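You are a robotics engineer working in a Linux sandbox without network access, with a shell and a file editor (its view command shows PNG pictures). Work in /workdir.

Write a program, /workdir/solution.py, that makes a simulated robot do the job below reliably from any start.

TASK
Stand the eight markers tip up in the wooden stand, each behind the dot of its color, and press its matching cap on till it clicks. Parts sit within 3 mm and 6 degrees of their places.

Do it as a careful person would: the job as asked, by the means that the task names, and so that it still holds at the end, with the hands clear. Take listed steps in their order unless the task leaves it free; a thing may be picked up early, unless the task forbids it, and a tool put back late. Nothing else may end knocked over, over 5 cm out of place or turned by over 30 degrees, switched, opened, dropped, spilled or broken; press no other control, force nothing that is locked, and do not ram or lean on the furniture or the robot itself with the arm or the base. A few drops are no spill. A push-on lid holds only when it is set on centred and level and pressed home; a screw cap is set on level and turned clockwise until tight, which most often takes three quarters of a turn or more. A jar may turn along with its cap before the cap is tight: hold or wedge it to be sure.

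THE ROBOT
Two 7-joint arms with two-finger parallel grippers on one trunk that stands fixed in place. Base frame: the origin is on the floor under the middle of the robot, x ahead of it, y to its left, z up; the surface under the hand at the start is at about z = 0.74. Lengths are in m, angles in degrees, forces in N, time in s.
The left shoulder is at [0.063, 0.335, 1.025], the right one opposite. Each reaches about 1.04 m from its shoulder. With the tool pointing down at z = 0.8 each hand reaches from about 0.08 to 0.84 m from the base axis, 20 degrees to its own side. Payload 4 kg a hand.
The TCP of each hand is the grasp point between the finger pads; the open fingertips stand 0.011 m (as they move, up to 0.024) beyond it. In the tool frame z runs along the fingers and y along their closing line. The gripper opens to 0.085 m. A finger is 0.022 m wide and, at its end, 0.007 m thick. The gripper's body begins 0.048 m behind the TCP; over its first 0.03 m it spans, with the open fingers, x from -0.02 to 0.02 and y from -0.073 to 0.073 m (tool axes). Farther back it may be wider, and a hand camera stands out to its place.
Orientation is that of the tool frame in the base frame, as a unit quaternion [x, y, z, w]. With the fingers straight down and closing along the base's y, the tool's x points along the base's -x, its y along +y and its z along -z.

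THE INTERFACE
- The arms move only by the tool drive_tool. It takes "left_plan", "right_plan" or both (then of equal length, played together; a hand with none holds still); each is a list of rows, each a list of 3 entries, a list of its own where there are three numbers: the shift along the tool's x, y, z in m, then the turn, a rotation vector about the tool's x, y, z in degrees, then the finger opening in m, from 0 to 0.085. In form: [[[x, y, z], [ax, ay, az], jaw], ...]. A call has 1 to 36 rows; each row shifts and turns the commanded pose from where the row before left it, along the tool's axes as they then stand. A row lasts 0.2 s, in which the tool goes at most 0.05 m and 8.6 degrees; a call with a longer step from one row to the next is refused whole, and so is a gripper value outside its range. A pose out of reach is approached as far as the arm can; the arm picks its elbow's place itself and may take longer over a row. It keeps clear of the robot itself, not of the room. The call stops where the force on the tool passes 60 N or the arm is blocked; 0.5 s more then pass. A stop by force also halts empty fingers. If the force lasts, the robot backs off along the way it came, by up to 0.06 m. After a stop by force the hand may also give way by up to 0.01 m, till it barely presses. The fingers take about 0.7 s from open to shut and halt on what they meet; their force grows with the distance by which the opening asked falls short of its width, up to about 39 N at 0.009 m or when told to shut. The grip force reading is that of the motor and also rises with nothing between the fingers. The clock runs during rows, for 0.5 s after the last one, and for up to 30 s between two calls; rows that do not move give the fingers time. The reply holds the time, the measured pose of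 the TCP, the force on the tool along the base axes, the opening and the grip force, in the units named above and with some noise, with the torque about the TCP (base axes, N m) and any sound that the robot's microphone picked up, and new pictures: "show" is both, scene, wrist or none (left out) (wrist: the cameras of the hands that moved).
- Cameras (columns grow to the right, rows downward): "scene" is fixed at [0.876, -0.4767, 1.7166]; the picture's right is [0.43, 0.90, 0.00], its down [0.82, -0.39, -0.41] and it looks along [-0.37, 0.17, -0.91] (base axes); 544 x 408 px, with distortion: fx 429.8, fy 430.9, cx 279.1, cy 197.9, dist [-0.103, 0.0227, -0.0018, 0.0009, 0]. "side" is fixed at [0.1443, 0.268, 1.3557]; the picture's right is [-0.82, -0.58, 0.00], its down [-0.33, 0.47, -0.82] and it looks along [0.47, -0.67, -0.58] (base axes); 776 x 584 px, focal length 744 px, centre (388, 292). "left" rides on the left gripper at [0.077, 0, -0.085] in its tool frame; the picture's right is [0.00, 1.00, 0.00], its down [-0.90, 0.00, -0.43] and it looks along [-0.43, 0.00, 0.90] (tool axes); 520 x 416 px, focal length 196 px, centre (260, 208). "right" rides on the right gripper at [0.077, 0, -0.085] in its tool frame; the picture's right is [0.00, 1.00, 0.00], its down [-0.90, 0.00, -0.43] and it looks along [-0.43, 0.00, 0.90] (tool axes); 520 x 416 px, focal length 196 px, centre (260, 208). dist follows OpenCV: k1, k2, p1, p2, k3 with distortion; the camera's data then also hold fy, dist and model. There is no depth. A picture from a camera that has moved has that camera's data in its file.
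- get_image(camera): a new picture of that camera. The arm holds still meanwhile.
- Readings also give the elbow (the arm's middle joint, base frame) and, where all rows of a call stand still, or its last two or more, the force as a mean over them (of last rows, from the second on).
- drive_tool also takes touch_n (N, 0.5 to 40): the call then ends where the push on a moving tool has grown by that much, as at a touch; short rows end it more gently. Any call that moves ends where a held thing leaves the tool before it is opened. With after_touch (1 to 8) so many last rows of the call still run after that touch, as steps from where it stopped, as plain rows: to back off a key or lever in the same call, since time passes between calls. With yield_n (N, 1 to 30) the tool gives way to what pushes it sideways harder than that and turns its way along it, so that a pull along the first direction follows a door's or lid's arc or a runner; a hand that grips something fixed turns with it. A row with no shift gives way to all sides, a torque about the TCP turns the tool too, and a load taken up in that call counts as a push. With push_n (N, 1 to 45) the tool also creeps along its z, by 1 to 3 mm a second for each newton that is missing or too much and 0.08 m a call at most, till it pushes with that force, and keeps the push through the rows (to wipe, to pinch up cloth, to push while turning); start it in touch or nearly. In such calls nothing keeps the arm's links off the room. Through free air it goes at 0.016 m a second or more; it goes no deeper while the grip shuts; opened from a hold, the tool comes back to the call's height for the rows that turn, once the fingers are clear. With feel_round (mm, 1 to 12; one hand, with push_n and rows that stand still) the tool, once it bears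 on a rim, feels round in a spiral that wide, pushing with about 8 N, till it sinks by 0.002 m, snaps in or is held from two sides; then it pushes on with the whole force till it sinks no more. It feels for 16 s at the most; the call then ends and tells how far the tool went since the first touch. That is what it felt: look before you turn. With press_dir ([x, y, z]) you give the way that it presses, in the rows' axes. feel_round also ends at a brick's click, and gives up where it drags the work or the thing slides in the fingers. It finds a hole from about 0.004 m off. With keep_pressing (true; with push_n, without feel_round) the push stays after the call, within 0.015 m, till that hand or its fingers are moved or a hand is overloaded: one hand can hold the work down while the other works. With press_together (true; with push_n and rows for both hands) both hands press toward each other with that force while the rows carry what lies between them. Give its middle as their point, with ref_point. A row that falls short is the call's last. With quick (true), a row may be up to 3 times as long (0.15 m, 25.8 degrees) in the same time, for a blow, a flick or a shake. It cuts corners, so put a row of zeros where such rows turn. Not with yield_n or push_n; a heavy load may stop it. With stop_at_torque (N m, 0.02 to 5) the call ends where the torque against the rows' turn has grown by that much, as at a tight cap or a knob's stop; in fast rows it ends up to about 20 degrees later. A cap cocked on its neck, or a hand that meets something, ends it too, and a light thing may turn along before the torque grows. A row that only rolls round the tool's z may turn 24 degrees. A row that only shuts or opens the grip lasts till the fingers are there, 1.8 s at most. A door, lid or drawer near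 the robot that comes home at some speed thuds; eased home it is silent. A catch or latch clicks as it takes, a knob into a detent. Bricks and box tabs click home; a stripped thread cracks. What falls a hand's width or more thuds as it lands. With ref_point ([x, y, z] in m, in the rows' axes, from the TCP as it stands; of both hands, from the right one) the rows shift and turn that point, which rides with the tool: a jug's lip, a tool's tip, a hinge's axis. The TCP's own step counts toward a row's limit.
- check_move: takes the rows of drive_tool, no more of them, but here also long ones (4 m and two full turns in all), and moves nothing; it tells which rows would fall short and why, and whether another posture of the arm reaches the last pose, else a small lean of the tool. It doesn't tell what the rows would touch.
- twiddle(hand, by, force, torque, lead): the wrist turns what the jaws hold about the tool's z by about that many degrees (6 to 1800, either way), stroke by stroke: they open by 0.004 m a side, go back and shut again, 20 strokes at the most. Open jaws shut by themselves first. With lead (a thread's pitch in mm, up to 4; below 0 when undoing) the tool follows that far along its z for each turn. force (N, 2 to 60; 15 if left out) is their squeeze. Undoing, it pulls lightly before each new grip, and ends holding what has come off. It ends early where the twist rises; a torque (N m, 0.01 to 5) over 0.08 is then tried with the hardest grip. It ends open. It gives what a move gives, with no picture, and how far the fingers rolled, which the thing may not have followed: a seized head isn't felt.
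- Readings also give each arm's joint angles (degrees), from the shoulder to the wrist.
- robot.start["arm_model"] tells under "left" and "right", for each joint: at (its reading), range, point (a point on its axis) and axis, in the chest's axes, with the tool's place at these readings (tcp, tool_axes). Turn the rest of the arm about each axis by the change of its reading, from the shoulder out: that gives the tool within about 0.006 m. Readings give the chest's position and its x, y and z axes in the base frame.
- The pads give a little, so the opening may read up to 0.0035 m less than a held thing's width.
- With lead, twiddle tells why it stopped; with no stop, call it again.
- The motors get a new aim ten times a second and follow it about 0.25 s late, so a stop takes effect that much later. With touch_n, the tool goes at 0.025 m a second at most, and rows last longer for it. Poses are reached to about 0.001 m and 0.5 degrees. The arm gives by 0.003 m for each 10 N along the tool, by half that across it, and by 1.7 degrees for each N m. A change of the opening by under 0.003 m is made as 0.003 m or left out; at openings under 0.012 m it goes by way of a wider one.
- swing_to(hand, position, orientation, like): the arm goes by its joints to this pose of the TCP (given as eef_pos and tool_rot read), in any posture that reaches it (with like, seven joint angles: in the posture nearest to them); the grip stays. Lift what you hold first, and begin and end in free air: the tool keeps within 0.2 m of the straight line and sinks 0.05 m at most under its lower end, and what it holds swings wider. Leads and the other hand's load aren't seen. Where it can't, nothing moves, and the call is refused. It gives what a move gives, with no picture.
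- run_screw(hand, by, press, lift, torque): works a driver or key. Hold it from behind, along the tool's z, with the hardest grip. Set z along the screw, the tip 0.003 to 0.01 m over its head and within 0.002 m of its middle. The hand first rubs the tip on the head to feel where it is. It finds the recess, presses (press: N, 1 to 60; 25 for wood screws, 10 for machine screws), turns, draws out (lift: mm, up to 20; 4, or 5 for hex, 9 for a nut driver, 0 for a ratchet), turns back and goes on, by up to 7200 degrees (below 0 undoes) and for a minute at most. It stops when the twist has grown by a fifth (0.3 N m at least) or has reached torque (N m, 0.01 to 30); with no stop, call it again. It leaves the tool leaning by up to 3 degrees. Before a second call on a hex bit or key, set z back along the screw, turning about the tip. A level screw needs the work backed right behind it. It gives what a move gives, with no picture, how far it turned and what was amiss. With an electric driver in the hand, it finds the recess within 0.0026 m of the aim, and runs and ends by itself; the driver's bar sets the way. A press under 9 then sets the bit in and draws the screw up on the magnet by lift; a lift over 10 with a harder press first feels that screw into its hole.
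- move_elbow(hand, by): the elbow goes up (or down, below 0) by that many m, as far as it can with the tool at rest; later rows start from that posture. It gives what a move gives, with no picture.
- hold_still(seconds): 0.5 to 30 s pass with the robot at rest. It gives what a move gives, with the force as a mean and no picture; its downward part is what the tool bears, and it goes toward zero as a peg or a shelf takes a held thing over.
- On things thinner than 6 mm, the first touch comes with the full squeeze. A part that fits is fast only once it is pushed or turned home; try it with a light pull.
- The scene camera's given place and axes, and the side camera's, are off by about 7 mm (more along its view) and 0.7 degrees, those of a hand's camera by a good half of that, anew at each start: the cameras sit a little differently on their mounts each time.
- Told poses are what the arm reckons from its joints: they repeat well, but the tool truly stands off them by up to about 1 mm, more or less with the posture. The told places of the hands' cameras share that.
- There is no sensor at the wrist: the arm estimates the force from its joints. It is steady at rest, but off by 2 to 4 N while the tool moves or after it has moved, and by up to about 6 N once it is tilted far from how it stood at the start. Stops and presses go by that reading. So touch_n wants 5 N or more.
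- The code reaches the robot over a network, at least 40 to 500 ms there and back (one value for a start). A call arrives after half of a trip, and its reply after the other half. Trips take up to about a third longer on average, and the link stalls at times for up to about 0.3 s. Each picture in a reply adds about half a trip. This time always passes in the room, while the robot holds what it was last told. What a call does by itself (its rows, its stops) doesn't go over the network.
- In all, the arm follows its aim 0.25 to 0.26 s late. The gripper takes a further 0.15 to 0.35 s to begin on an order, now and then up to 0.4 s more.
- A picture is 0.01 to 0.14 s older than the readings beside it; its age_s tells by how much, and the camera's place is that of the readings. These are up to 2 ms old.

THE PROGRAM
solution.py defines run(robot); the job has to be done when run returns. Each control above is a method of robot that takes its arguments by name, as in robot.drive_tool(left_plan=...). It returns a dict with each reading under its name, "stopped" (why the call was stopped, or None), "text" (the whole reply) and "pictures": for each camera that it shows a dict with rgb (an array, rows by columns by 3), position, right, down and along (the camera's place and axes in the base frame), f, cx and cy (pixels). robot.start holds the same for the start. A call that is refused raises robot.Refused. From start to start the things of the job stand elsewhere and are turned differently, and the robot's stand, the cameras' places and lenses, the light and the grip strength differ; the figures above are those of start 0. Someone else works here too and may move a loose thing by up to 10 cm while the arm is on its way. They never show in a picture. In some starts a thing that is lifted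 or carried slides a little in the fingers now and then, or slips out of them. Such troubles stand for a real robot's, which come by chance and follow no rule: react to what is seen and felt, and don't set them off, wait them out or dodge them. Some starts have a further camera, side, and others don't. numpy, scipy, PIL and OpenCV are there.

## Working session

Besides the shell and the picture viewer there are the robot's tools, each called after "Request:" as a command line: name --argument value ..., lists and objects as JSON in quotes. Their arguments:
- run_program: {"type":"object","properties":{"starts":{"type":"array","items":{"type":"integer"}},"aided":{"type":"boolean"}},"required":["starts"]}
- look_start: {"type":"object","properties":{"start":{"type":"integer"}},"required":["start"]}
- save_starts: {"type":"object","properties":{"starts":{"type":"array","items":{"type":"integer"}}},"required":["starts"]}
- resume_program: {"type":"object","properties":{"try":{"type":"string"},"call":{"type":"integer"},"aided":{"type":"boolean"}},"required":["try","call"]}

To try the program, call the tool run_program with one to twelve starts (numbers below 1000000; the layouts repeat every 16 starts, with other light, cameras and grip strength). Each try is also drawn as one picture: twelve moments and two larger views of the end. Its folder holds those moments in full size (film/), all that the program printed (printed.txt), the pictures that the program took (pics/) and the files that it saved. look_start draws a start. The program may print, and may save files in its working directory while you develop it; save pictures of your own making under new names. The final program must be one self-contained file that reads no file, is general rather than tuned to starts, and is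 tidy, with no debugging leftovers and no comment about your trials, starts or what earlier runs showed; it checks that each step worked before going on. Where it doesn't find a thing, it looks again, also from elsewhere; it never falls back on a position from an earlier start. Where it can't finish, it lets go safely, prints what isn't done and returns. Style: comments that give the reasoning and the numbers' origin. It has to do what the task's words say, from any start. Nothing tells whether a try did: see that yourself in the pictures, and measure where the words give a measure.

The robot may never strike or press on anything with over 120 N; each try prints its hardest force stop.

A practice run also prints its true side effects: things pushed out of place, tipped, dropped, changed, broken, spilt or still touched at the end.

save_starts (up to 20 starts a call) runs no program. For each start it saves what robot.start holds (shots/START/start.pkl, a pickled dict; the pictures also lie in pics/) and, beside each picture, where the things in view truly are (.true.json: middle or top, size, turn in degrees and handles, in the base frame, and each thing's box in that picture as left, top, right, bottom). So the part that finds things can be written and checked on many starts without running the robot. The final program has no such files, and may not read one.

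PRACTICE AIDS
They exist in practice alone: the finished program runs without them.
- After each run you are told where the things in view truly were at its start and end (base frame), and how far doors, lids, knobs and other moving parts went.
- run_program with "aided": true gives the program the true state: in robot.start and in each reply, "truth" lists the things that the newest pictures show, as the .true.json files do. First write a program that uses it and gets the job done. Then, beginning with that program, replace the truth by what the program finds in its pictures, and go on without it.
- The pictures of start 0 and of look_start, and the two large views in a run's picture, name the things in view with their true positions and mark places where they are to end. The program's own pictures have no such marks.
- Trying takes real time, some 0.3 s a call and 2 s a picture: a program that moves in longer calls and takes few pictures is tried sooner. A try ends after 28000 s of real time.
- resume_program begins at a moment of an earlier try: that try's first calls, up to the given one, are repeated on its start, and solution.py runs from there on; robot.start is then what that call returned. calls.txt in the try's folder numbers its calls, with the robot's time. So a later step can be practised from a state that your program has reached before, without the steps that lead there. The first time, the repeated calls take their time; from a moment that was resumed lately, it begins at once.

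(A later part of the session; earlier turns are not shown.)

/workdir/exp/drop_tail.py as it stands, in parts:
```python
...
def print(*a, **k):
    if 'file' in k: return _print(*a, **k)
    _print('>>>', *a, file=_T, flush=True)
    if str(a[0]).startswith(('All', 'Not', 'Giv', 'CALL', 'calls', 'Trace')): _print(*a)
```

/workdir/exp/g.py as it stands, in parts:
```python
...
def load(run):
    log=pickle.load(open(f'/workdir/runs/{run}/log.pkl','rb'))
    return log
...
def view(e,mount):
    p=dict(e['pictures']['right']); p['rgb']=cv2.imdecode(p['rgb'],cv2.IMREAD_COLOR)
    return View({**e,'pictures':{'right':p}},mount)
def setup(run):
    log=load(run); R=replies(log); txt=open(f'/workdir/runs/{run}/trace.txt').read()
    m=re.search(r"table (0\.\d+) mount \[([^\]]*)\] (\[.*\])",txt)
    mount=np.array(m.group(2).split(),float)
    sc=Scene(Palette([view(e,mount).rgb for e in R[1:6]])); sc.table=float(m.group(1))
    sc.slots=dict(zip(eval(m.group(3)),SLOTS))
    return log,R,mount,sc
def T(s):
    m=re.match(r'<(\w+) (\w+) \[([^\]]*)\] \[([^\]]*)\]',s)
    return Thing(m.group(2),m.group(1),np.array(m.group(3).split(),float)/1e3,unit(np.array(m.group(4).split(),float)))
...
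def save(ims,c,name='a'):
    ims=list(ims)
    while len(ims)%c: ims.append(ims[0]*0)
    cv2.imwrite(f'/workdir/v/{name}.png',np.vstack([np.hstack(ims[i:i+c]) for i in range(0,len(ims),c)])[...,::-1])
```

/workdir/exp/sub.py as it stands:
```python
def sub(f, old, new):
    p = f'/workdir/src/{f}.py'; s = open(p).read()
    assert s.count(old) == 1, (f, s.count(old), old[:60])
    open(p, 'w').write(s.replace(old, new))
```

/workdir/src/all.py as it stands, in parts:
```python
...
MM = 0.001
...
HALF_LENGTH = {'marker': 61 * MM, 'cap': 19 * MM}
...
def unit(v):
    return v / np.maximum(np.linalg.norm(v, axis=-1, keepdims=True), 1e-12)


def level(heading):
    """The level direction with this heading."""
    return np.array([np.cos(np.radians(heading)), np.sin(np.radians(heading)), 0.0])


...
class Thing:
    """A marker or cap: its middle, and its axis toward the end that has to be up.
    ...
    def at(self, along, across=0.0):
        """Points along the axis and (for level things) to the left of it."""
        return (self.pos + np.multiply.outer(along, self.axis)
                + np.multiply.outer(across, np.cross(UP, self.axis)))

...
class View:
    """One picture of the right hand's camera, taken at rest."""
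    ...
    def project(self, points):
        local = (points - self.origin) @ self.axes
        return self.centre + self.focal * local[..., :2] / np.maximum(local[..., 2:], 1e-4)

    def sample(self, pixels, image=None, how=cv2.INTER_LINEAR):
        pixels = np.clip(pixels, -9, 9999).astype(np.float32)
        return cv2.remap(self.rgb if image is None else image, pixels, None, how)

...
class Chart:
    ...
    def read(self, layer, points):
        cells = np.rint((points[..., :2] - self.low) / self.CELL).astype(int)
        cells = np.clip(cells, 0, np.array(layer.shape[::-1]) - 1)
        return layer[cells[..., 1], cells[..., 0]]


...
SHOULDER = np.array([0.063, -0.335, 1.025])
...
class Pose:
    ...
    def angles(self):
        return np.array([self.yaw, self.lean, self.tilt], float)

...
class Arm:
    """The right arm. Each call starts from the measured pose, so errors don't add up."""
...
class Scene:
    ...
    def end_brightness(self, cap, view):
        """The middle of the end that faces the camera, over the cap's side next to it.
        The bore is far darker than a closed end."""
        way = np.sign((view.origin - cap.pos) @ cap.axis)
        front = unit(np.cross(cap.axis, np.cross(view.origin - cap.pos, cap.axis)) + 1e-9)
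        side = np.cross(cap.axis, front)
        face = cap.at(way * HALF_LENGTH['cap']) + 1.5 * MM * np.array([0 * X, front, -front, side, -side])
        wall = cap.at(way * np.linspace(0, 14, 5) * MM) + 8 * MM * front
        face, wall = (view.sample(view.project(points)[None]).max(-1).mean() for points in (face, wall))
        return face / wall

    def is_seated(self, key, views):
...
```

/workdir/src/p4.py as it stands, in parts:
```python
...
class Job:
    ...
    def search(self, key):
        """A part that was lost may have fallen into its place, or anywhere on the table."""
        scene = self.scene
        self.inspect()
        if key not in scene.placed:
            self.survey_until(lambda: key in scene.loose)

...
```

```bash
cd /workdir && cat > exp/mouth2.py <<'E'
exec(open('/workdir/exp/g.py').read())
import glob,multiprocessing,os
cv2.setNumThreads(1)
def one(run):
    log,R,mount,sc=setup(run); L=open(f'/workdir/runs/{run}/trace.txt').read().split('\n'); out=[]
    for i,l in enumerate(L):
        if 'end_brightness' in l:
            m=re.search(r'find -> (<.*?>).*\[View(\d+)\]',L[i-1]); t=T(m.group(1)); v=view(R[int(m.group(2))],mount)
            tl=re.search(r'tilt (\d+)',L[i-1])
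            v.rgb=v.rgb.astype(np.uint8)
            out.append((run,int(m.group(2)),t.__dict__,v.__dict__,float(l.split('->')[1]),int(tl.group(1)) if tl else -1))
    return out
if __name__=='__main__':
    runs=[r[5:] for r in sorted(glob.glob('runs/01[1-4]_*'))]
    rows=sum(multiprocessing.Pool(2).map(one,runs,1),[])
    pickle.dump(rows,open('exp/ends.pkl','wb')); print(len(rows))
E
python3 exp/mouth2.py; cat > exp/mouth3.py <<'E'
exec(open('/workdir/exp/g.py').read())
rows=pickle.load(open('exp/ends.pkl','rb'))
def V(d):
    v=View.__new__(View); v.__dict__.update(d); v.rgb=v.rgb.astype(np.float32); return v
def cue(cap,view):
    way = np.sign((view.origin - cap.pos) @ cap.axis)
    front = unit(np.cross(cap.axis, np.cross(view.origin - cap.pos, cap.axis)) + 1e-9)
    side = np.cross(cap.axis, front)
    ring=np.array([np.cos(a)*front+np.sin(a)*side for a in np.radians(np.arange(0,360,30))])
    e=cap.at(way * HALF_LENGTH['cap'])
    s=lambda p:view.sample(view.project(p)[None])[0].max(-1)
    f=s(e+1.5*MM*ring).mean()
    return f/np.median(s(e+6.5*MM*ring)), f/np.median(s(e+7*MM*ring)), f/s(e+6.5*MM*ring[[3,9]]).mean(), f/s(e+6*MM*ring[[3,9]]).mean()
ly=[r for r in rows if abs(r[2]['axis'][2])<.5]; closed=[];mouth=[]
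for a,b in zip(ly,ly[1:]):
    if a[0]==b[0] and b[1]==a[1]+1:
        ca,cb=[(r[0],r[1],r[2]['colour'],r[4],*cue(Thing(**r[2]),V(r[3]))) for r in (a,b)]
        c,m=(cb,ca) if b[4]/a[4]>1.3 else (ca,cb); closed.append(c); mouth.append(m)
C=np.array([c[3:] for c in closed]);M=np.array([c[3:] for c in mouth])
print(len(C)); print('closed',np.percentile(C,[0,5,50,100],axis=0).T.round(2).tolist()); print('mouth',np.percentile(M,[0,50,95,100],axis=0).T.round(2).tolist()); print('ratio',np.percentile(C/M,[0,5,50],axis=0).T.round(2).tolist())
st=[(r[5],r[2]['colour'],r[4],*cue(Thing(**r[2]),V(r[3]))) for r in rows if abs(r[2]['axis'][2])>.5]
S=np.array([s[2:] for s in st if s[0]!=180]); print('upright',len(S),np.percentile(S,[0,5,50,100],axis=0).T.round(2).tolist())
print([(s[1],np.round(s[2:],2).tolist()) for s in st if s[0]==180])
E
python3 exp/mouth3.py
```

```text
694
87
closed [[0.2, 0.38, 0.43, 0.72], [0.65, 0.87, 0.99, 1.14], [0.63, 0.79, 0.92, 1.08], [0.49, 0.88, 0.99, 1.18], [0.54, 0.92, 1.01, 1.14]]
mouth [[0.07, 0.3, 0.41, 0.42], [0.2, 0.75, 1.02, 1.11], [0.16, 0.7, 0.93, 0.97], [0.15, 0.68, 1.01, 1.11], [0.2, 0.7, 1.03, 1.12]]
ratio [[0.93, 0.99, 1.49], [0.83, 0.96, 1.29], [0.89, 0.98, 1.28], [0.9, 0.96, 1.4], [0.89, 0.98, 1.4]]
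upright 523 [[1.15, 1.41, 1.74, 4.02], [0.93, 1.02, 1.08, 1.21], [0.81, 1.07, 1.19, 1.99], [0.93, 1.01, 1.08, 1.28], [0.91, 0.97, 1.02, 1.13]]
[('orange', [0.46, 0.38, 0.33, 0.38, 0.46]), ('orange', [0.34, 0.35, 0.32, 0.34, 0.44]), ('yellow', [0.46, 0.36, 0.34, 0.36, 0.41]), ('yellow', [0.34, 0.39, 0.35, 0.39, 0.47]), ('yellow', [0.45, 0.4, 0.39, 0.4, 0.47]), ('yellow', [0.45, 0.4, 0.37, 0.4, 0.47]), ('yellow', [0.44, 0.43, 0.4, 0.43, 0.5]), ('yellow', [0.46, 0.38, 0.36, 0.38, 0.43]), ('yellow', [0.52, 0.38, 0.37, 0.36, 0.4]), ('yellow', [0.45, 0.36, 0.34, 0.36, 0.42])]
```

```bash
cd /workdir && cat >> exp/mouth3.py <<'E'
D={(r[0],r[1]):r for r in rows}
def crop(k):
    r=D[k[:2]]; v=V(r[3]); t=Thing(**r[2]); x,y=np.rint(v.project(t.pos)).astype(int)
    im=np.clip(v.rgb[y-26:y+26,x-16:x+16],0,255).astype(np.uint8)
    return cv2.resize(im,None,fx=5,fy=5,interpolation=cv2.INTER_CUBIC)
o=np.argsort(C[:,0]/M[:,0]); o=list(o[:7])+list(o[[25,45,60]])
for i in o: print(closed[i][:3],np.round(closed[i][3:5],2),mouth[i][1],np.round(mouth[i][3:5],2))
save([crop(closed[i]) for i in o]+[crop(mouth[i]) for i in o],10)
E
python3 exp/mouth3.py | tail -10
```

```text
('014_start104', 226, 'green') [0.38 1.05] 227 [0.41 0.96]
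('014_start104', 205, 'orange') [0.2  0.65] 206 [0.21 0.77]
('014_start104', 235, 'green') [0.39 0.97] 236 [0.41 0.94]
('014_start104', 23, 'orange') [0.41 1.03] 24 [0.42 0.91]
('014_start104', 194, 'green') [0.41 1.01] 195 [0.41 0.99]
('014_start104', 221, 'green') [0.4  0.92] 222 [0.41 1.03]
('014_start104', 186, 'green') [0.41 0.97] 187 [0.41 0.94]
('013_start34', 20, 'purple') [0.37 0.87] 21 [0.3  0.65]
('012_start16', 14, 'red') [0.45 0.92] 15 [0.3  0.72]
('011_start8', 21, 'yellow') [0.53 0.89] 20 [0.27 0.8 ]
```

View /workdir/v/a.png

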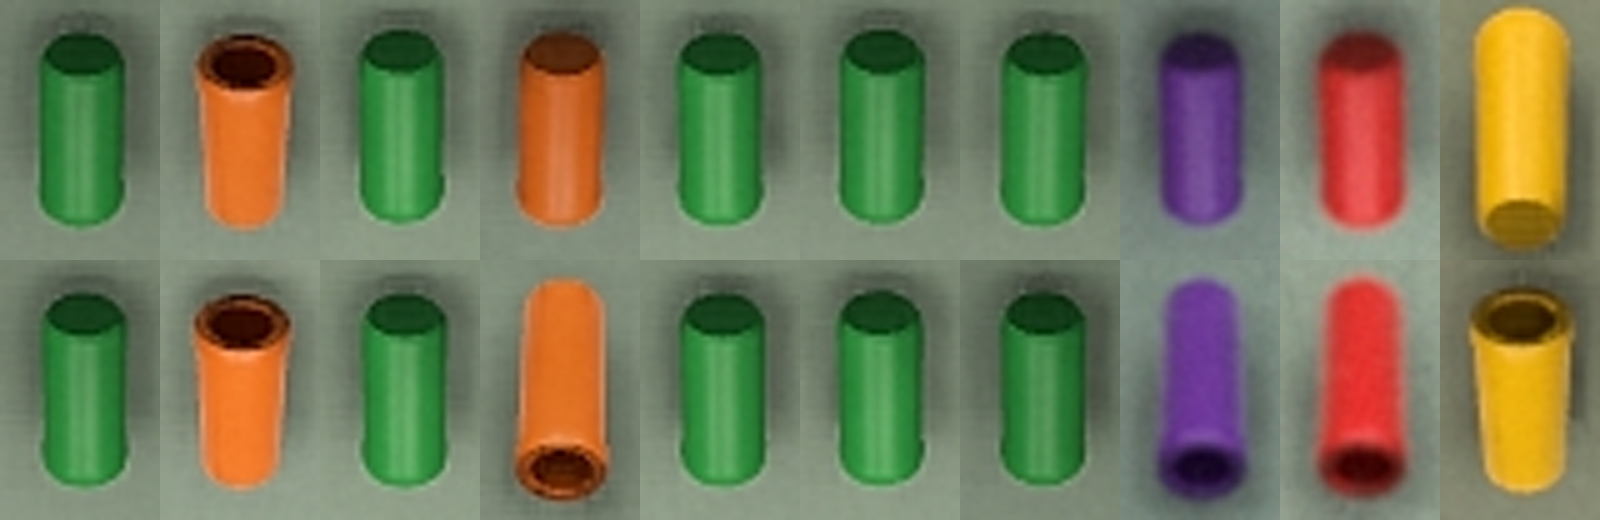

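```bash
cd /workdir && cat > exp/mouth3.py <<'E'
exec(open('/workdir/exp/g.py').read())
rows=pickle.load(open('exp/ends.pkl','rb'))
def V(d):
    v=View.__new__(View); v.__dict__.update(d); v.rgb=v.rgb.astype(np.float32); return v
def cue(cap,view):
    way = np.sign((view.origin - cap.pos) @ cap.axis)
    front = unit(np.cross(cap.axis, np.cross(view.origin - cap.pos, cap.axis)) + 1e-9)
    side = np.cross(cap.axis, front)
    ring=np.array([np.cos(a)*front+np.sin(a)*side for a in np.radians(np.arange(0,360,30))])
    e=cap.at(way * HALF_LENGTH['cap'])
    s=lambda p:view.sample(view.project(p)[None])[0].max(-1)
    wall=s(cap.at(way * np.linspace(0, 14, 5) * MM) + 8 * MM * front).mean()
    d=lambda *rs:s(np.vstack([e+r*MM*ring for r in rs]))
    return d(1.5,3,4.5).min()/wall, np.percentile(d(1.5,3,4.5),10)/wall, d(1.5,3,4).min()/wall, d(1.5,3,4.5).min()/np.median(d(6.5)), d(1.5,3,4.5).min()/np.percentile(d(6),50), d(4).mean()/wall
ly=[r for r in rows if abs(r[2]['axis'][2])<.5]; closed=[];mouth=[];first=[]
for a,b in zip(ly,ly[1:]):
    if a[0]==b[0] and b[1]==a[1]+1 and np.linalg.norm(a[3]['origin']-b[3]['origin'])>.1:
        ca,cb=[(r[0],r[1],r[2]['colour'],r[4],*cue(Thing(**r[2]),V(r[3]))) for r in (a,b)]
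        c,m=(cb,ca) if b[4]/a[4]>1.3 else (ca,cb); closed.append(c); mouth.append(m); first.append(c is ca)
C=np.array([c[3:] for c in closed]);M=np.array([c[3:] for c in mouth]); first=np.array(first)
print(len(C)); print('closed',np.percentile(C,[0,5,50],axis=0).T.round(2).tolist()); print('mouth',np.percentile(M,[50,95,100],axis=0).T.round(2).tolist())
for f in first,~first: print('ratio',np.percentile((C/M)[f],[0,5,50],axis=0).T.round(2).tolist())
st=[(r[5],r[2]['colour'],r[4],*cue(Thing(**r[2]),V(r[3]))) for r in rows if abs(r[2]['axis'][2])>.5]
S=np.array([s[2:] for s in st if s[0]!=180]); print('upright',len(S),np.percentile(S,[0,5,50],axis=0).T.round(2).tolist())
S=np.array([s[2:] for s in st if s[0]==180]); print('mouth up',len(S),S.max(0).round(2))
E
python3 exp/mouth3.py
```

```text
69
closed [[0.37, 0.39, 0.46], [0.32, 0.34, 0.41], [0.35, 0.37, 0.43], [0.33, 0.35, 0.42], [0.73, 0.78, 0.89], [0.77, 0.83, 0.91], [0.38, 0.4, 0.46]]
mouth [[0.29, 0.38, 0.42], [0.22, 0.3, 0.39], [0.24, 0.31, 0.4], [0.23, 0.3, 0.39], [0.56, 0.7, 0.75], [0.56, 0.73, 0.79], [0.35, 0.46, 0.53]]
ratio [[0.98, 1.16, 1.42], [1.22, 1.31, 1.66], [1.23, 1.25, 1.62], [1.24, 1.32, 1.66], [1.14, 1.28, 1.53], [1.13, 1.31, 1.55], [0.96, 0.99, 1.2]]
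ratio [[1.7, 1.73, 2.26], [2.02, 2.15, 2.86], [1.78, 1.93, 2.61], [1.93, 2.18, 2.89], [1.26, 1.36, 1.67], [1.19, 1.28, 1.68], [1.47, 1.54, 1.83]]
upright 523 [[1.15, 1.41, 1.74], [1.1, 1.38, 1.69], [1.11, 1.39, 1.71], [1.11, 1.38, 1.69], [0.91, 0.99, 1.06], [0.89, 0.95, 1.0], [1.15, 1.42, 1.74]]
mouth up 10 [0.52 0.45 0.49 0.46 0.33 0.39 0.69]
```

```bash
cd /workdir && python3 - <<'E'
exec(open('/workdir/exp/sub.py').read())
sub('p3','''        """The middle of the end that faces the camera, over the cap's side next to it.
        The bore is far darker than a closed end."""''','''        """The darkest spot on the end that faces the camera, over the cap's side next to it.
        Even where light falls into the bore, some of it stays darker than a closed end."""''')
sub('p3',"""        face = cap.at(way * HALF_LENGTH['cap']) + 1.5 * MM * np.array([0 * X, front, -front, side, -side])
        wall = cap.at(way * np.linspace(0, 14, 5) * MM) + 8 * MM * front
        face, wall = (view.sample(view.project(points)[None]).max(-1).mean() for points in (face, wall))
        return face / wall
""","""        disc = np.array([r * MM * level(a)[:2] for r in (1.5, 3, 4.5) for a in range(0, 360, 30)])
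        face = cap.at(way * HALF_LENGTH['cap']) + disc @ [front, side]
        wall = cap.at(way * np.linspace(0, 14, 5) * MM) + 8 * MM * front
        face, wall = (view.sample(view.project(points)[None]).max(-1) for points in (face, wall))
        return face.min() / wall.mean()
""")
E
python3 - <<'E'
exec(open('/workdir/exp/g.py').read())
log=load('014_start104'); txt=open('/workdir/runs/014_start104/trace.txt').read().split('\n')
seen=set()
for i,l in enumerate(txt):
    if 'fell short' in l:
        n=int(re.search(r'#(\d+)',next(x for x in txt[i:] if re.match(r'\w+ #',x))).group(1))
        e=log[n-1][2]; k=(tuple(np.round(e['right_eef_pos'],2)))
        if k in seen: continue
        seen.add(k); a=Arm.__new__(Arm); a.reply=e; a.yaw=90; p=a.pose
        print(l[4:18],n,p.pos,p.angles.round(),'wrist',p.wrist,np.linalg.norm(p.wrist).round(3),e['right_joint angles'],e['right_elbow'],[x for x in e['text'].split('\n') if ':' not in x[:22] or 'short' in x or 'note' in x][:2])
print(e['left_eef_pos'],e['left_elbow'],e['left_joint angles'])
import pickle; s=pickle.load(open('/workdir/shots/0/start.pkl','rb')); print([j['range'] for j in s['arm_model']['right']['joints']] if 'joints' in s['arm_model']['right'] else s['arm_model']['right'])
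E
grep -h CHECK runs/01[1-4]*/trace.txt | cut -c1-220 | sed 's/[0-9.]\+/N/g' | sort | uniq -c | sort -rn | head -5
```

```text
green cap: the 767 [0.36  0.048 0.919] [ 90. -31.  -0.] wrist [0.298 0.541 0.16 ] 0.638 [89.0, 73.4, 92.3, 62.9, -46.2, 110.7, -106.8] [0.079, 0.075, 1.1389] ['right hand out of reach, approached as far as the arm can: row 3 (row 3: the arm would meet the other arm; short by 0.014 m and 4.0 degrees)', "right joints allow a turn about the tool's z of: [70.0, -100.0]"]
orange cap: th 865 [ 0.301 -0.238  0.918] [ 90. -29.  -0.] wrist [0.237 0.248 0.164] 0.38 [175.6, -32.4, 114.4, 121.5, 41.8, 80.0, -175.3] [0.2811, -0.3329, 1.3831] ['right hand out of reach, approached as far as the arm can: row 3 (row 3: joint 1, 7 at its end (1 is at the shoulder); short by 0.021 m and 6.0 degrees)', "right joints allow a turn about the tool's z of: [0.0, -360.0]"]
orange cap: th 873 [ 0.494 -0.113  1.   ] [ 90. -12.  -0.] wrist [0.431 0.288 0.278] 0.588 [175.3, -54.8, 94.3, 76.1, 58.6, 106.1, -161.4] [0.4, -0.3461, 1.273] ['right hand out of reach, approached as far as the arm can: row 3 (row 3: joint 1 at its end (1 is at the shoulder); short by 0.031 m and 2.0 degrees)', "right joints allow a turn about the tool's z of: [10.0, -340.0]"]
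red cap: the a 942 [ 0.516 -0.05   1.008] [69.  2. -2.] wrist [0.441 0.277 0.293] 0.597 [175.2, -48.4, 103.9, 73.8, 48.0, 88.5, -175.0] [0.3711, -0.3431, 1.309] ['right hand out of reach, approached as far as the arm can: row 14 (row 14: joint 1, 7 at its end (1 is at the shoulder); short by 0.006 m and 1.0 degrees)', "right joints allow a turn about the tool's z of: [0.0, -360.0]"]
red cap: the a 950 [ 0.59  -0.079  1.012] [72.  2. -2.] wrist [0.514 0.249 0.297] 0.643 [175.5, -57.9, 95.3, 60.1, 60.9, 99.0, -164.7] [0.413, -0.3461, 1.254] ['right hand out of reach, approached as far as the arm can: row 15 (row 15: joint 1 at its end (1 is at the shoulder); short by 0.019 m and 5.0 degrees)', "right joints allow a turn about the tool's z of: [10.0, -340.0]"]
green cap: the 1010 [ 0.36  -0.054  0.919] [90. -1. -0.] wrist [0.296 0.289 0.204] 0.461 [175.3, -42.6, 104.8, 105.6, 44.8, 70.1, -175.4] [0.3398, -0.34, 1.3389] ['right hand out of reach, approached as far as the arm can: row 3 (row 3: joint 1, 7 at its end (1 is at the shoulder); short by 0.023 m and 7.0 degrees)', "right joints allow a turn about the tool's z of: [0.0, -360.0]"]
green cap: the 1023 [ 0.456 -0.042  1.001] [89. -1. -0.] wrist [0.393 0.297 0.286] 0.57 [175.4, -51.1, 94.4, 81.2, 51.1, 92.8, -166.4] [0.3841, -0.3438, 1.294] ['right hand out of reach, approached as far as the arm can: row 3 (row 3: joint 1 at its end (1 is at the shoulder); short by 0.032 m and 0.0 degrees)', "right joints allow a turn about the tool's z of: [10.0, -340.0]"]
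green cap: the 1036 [ 0.406 -0.033  1.   ] [90. -1. -0.] wrist [0.343 0.305 0.285] 0.541 [175.5, -49.8, 90.5, 88.4, 49.9, 91.3, -174.5] [0.3769, -0.3431, 1.3011] ['right hand out of reach, approached as far as the arm can: row 3 (row 3: joint 1, 7 at its end (1 is at the shoulder); short by 0.03 m and 0.0 degrees)', "right joints allow a turn about the tool's z of: [0.0, -350.0]"]
red cap: the a 1052 [ 0.429 -0.322  1.   ] [1. 5. 1.] wrist [0.338 0.008 0.284] 0.442 [168.7, -7.5, 171.3, 107.8, -0.1, 59.6, -176.2] [0.1161, -0.3231, 1.442] ['right hand out of reach, approached as far as the arm can: row 4 (row 4: joint 3, 7 at its end (1 is at the shoulder); short by 0.002 m and 5.0 degrees)', "right joints allow a turn about the tool's z of: [0.0, -360.0]"]
green cap: the 1141 [ 0.468 -0.042  1.001] [90. -0. -0.] wrist [0.403 0.294 0.286] 0.575 [175.4, -54.2, 91.0, 79.7, 54.7, 95.3, -166.7] [0.3968, -0.3448, 1.2761] ['right hand out of reach, approached as far as the arm can: row 3 (row 3: joint 1 at its end (1 is at the shoulder); short by 0.027 m and 0.0 degrees)', "right joints allow a turn about the tool's z of: [10.0, -340.0]"]
green cap: the 1154 [ 0.404 -0.034  1.   ] [90. -1. -0.] wrist [0.34  0.306 0.285] 0.539 [175.7, -50.1, 90.0, 88.7, 50.3, 91.8, -174.9] [0.379, -0.3421, 1.2999] ['right hand out of reach, approached as far as the arm can: row 3 (row 3: joint 1, 7 at its end (1 is at the shoulder); short by 0.03 m and 0.0 degrees)', "right joints allow a turn about the tool's z of: [0.0, -350.0]"]
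red cap: the a 1188 [ 0.59  -0.088  1.002] [69.  1.  0.] wrist [0.528 0.243 0.287] 0.648 [175.3, -61.9, 89.9, 58.7, 65.0, 103.6, -167.7] [0.4279, -0.3489, 1.2281] ['right hand out of reach, approached as far as the arm can: row 3 (row 3: joint 1 at its end (1 is at the shoulder); short by 0.021 m and 5.0 degrees)', "right joints allow a turn about the tool's z of: [10.0, -340.0]"]
red cap: the a 1206 [ 0.52  -0.057  1.001] [67.  1.  1.] wrist [0.457 0.272 0.286] 0.604 [175.3, -50.2, 104.0, 71.8, 47.7, 90.4, -175.4] [0.379, -0.3429, 1.2989] ['right hand out of reach, approached as far as the arm can: row 3 (row 3: joint 1, 7 at its end (1 is at the shoulder); short by 0.02 m and 4.0 degrees)', "right joints allow a turn about the tool's z of: [0.0, -360.0]"]
[0.3305, 0.3295, 1.1003] [0.0189, 0.3621, 1.4419] [31.1, -7.4, 27.0, 102.7, 3.3, 83.9, 175.3]
{'at': [27.55, 19.05, 56.77, 85.25, -15.92, 84.21, -150.63], 'range': [[-175.0, 175.0], [-126.0, 126.0], [-175.0, 175.0], [2.0, 145.0], [-175.0, 175.0], [-117.0, 117.0], [-175.0, 175.0]], 'point': [[0.06, -0.33, -0.1284], [0.0625, -0.3348, 0.0], [0.1263, -0.3087, 0.1989], [0.19, -0.2715, 0.396], [0.3736, -0.3677, 0.3734], [0.4656, -0.4192, 0.3628], [0.4658, -0.4192, 0.1954]], 'axis': [[0.0, 0.0, 1.0], [-0.4626, 0.8866, 0.0], [-0.2893, -0.151, -0.9452], [0.4475, 0.8516, -0.273], [-0.8672, 0.4878, 0.0999], [0.4903, 0.8716, -0.0001], [-0.0008, 0.0006, 1.0]], 'slides': [False, False, False, False, False, False, False], 'tcp': [0.4659, -0.4193, 0.0533], 'tool_axes': [[-1.0, -0.0003, -0.0008], [-0.0003, 1.0, -0.0006], [0.0008, -0.0006, -1.0]]}
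     70       CHECK right hand would fall short: row N (row N: joint N at its end (N is at the shoulder); short by N m and N degrees; another posture of the arm reaches the last pose)
     45       CHECK right hand would fall short: row N, N (row N: joint N at its end (N is at the shoulder); short by N m and N degrees; another posture of the arm reaches the last pose)
     44       CHECK right hand would fall short: row N, N, N (row N: joint N at its end (N is at the shoulder); short by N m and N degrees; another posture of the arm reaches the last pose)
     23       CHECK right hand would fall short: row N, N, N, N, N (row N: joint N at its end (N is at the shoulder); short by N m and N degrees; another posture of the arm reaches the last pose)
     22       CHECK right hand would fall short: row N, N, N, N (row N: joint N at its end (N is at the shoulder); short by N m and N degrees; another posture of the arm reaches the last pose)
```

```bash
cd /workdir && python3 - <<'E'
exec(open('/workdir/exp/g.py').read())
import glob
log=load('014_start104')
last=None
for n,(name,kw,e) in enumerate(log[:866],1):
    if n>838 and name!='check_move':
        a=Arm.__new__(Arm); a.reply=e; a.yaw=90; p=a.pose; J=np.round(e['right_joint angles']).astype(int)
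        if last is None or abs(J-last).max()>6: print(n,p.pos,p.angles.round(),np.linalg.norm(p.wrist).round(3),J,np.array(e['right_elbow'])-SHOULDER); last=J
for run in sorted(glob.glob('runs/01[2-4]_*')):
    J=np.array([eval(m) for m in re.findall(r'J(\[.*?\])',open(run+'/trace.txt').read())])
    print(run[5:],'J1',J[:,0].min(),J[:,0].max(),'J2',J[:,1].min(),'J3',J[:,2].min(),J[:,2].max(),'J6',J[:,5].min(),end=' | ')
E
sed -n '860,866p' runs/014_start104/calls.txt | cut -c1-120; head -3 runs/014_start104/calls.txt | cut -c1-200
```

```text
839 [ 0.445 -0.444  0.884] [60. -0. -0.] 0.431 [ 27  37  66 111 -40  59 -64] [0.232 0.116 0.331]
842 [ 0.443 -0.442  0.938] [60. -1.  0.] 0.454 [ 31  33  71 106 -33  66 -69] [0.2   0.117 0.351]
845 [ 0.3   -0.621  0.916] [60. -0. -0.] 0.421 [ -4  29  67 112 -32  59 -35] [ 0.208 -0.017  0.363]
849 [ 0.31  -0.605  0.825] [ 60. -45.   0.] 0.366 [ 31  66  72 123 -30  33 -69] [0.332 0.196 0.168]
852 [ 0.309 -0.607  0.77 ] [ 60. -45.  -0.] 0.368 [ 28  71  65 123 -35  28 -70] [0.355 0.182 0.133]
856 [ 0.3   -0.39   0.821] [90. 45.  0.] 0.363 [ 91 -59 124 123  15  50 -66] [ 0.016 -0.351  0.224]
859 [ 0.301 -0.39   0.767] [90. 44.  0.] 0.363 [ 94 -64 130 123  20  43 -65] [ 0.039 -0.37   0.186]
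861 [ 0.3   -0.391  0.821] [90. 44. -0.] 0.361 [ 91 -58 123 124  15  49 -66] [ 0.016 -0.348  0.228]
862 [ 0.301 -0.407  0.85 ] [90. 20.  0.] 0.321 [ 96 -34 120 132  17  41 -77] [ 0.036 -0.224  0.351]
864 [ 0.3   -0.239  0.917] [ 90. -29.  -0.] 0.379 [ 176  -32  114  122   42   80 -176] [0.218 0.002 0.358]
012_start16 J1 -70 68 J2 28 J3 -53 103 J6 31 | 012_start20 J1 -80 80 J2 22 J3 -52 97 J6 21 | 012_start21 J1 -57 83 J2 16 J3 -30 88 J6 35 | 012_start25 J1 -53 68 J2 27 J3 -26 88 J6 29 | 012_start26 J1 -80 69 J2 26 J3 -55 96 J6 23 | 012_start27 J1 -75 78 J2 24 J3 -48 96 J6 24 | 012_start28 J1 -33 67 J2 27 J3 -21 94 J6 26 | 012_start29 J1 -54 83 J2 8 J3 -18 97 J6 29 | 012_start30 J1 -70 72 J2 26 J3 -49 89 J6 27 | 012_start31 J1 -27 79 J2 22 J3 -14 98 J6 24 | 013_start32 J1 -70 68 J2 27 J3 -58 94 J6 31 | 013_start33 J1 -65 68 J2 28 J3 -45 97 J6 32 | 013_start34 J1 -70 68 J2 28 J3 -50 92 J6 28 | 013_start35 J1 -79 76 J2 24 J3 -54 93 J6 25 | 013_start38 J1 -74 72 J2 26 J3 -65 98 J6 28 | 013_start39 J1 -54 84 J2 7 J3 -53 96 J6 26 | 013_start40 J1 -80 81 J2 24 J3 -62 108 J6 25 | 013_start45 J1 -74 72 J2 26 J3 -54 93 J6 27 | 014_start100 J1 -68 88 J2 16 J3 -46 108 J6 23 | 014_start101 J1 -80 68 J2 24 J3 -51 97 J6 30 | 014_start102 J1 -70 91 J2 27 J3 -51 107 J6 28 | 014_start103 J1 -52 82 J2 10 J3 -19 113 J6 22 | 014_start104 J1 -64 172 J2 -85 J3 -30 176 J6 19 | 014_start105 J1 -55 79 J2 12 J3 -29 98 J6 -10 | 014_start106 J1 -72 82 J2 9 J3 -39 106 J6 23 | 014_start107 J1 -58 87 J2 10 J3 -23 106 J6 26 | 860 1902.3 s drive_tool
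861 1904.5 s drive_tool
862 1907.3 s drive_tool
863 1908.5 s drive_tool
864 1913.0 s drive_tool
865 1914.7 s drive_tool
866 1915.8 s drive_tool
1 3.2 s drive_tool
2 9.1 s drive_tool
3 10.3 s drive_tool
```

```bash
cd /workdir; grep -E 'cap,yellow\]$|yellow cap:|end_b' runs/014_start107/trace.txt | grep -v is_seated | tail -n +24 | head -24 | cut -c1-130 | sed 's/  */ /g'
```

```text
take #625 [cap,yellow]
 find -> <yellow cap [ 613.8 -369.1 759.2] [0. 0. 1.] q0.60> err [-1.2 0.9 0.2] tilt 180 [View144][cap,yellow]
 end_brightness -> 0.4617645 
>>> yellow cap: it is not as it was
take #629 [cap,yellow]
 find -> <yellow cap [ 615. -370.9 759.2] [ 0. 0. -1.] q0.58> err [ 0. -0.9 0.2] tilt 180 [View145][cap,yellow]
 end_brightness -> 0.33636534 
>>> yellow cap: the yellow cap slipped out
search #643 [cap,yellow]
 find -> <yellow cap [ 593.2 -363.1 759.2] [0. 0. 1.] q0.64> err [-0.8 0.9 0.2] tilt 180 [View148,View149,View150,View151][ca
take #657 [cap,yellow]
 find -> None [View153][cap,yellow]
>>> yellow cap: it is gone
 find -> <yellow cap [ 592.9 -363.4 759.2] [0. 0. 1.] q0.64> err [-1.1 0.6 0.2] tilt 180 [View154,View155,View156,View157][ca
take #671 [cap,yellow]
 find -> <yellow cap [ 595.6 -363.6 759.2] [0. 0. 1.] q0.66> err [1.6 0.4 0.2] tilt 180 [View159][cap,yellow]
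 end_brightness -> 0.44797158 
>>> yellow cap: it is not as it was
take #675 [cap,yellow]
 find -> None [View160][cap,yellow]
>>> yellow cap: it is gone
search #679 [cap,yellow]
 find -> <yellow cap [ 595.8 -362.4 759.2] [0. 0. 1.] q0.65> err [1.8 1.6 0.2] tilt 180 [View163,View164,View165,View166][cap,y
take #693 [cap,yellow]
```

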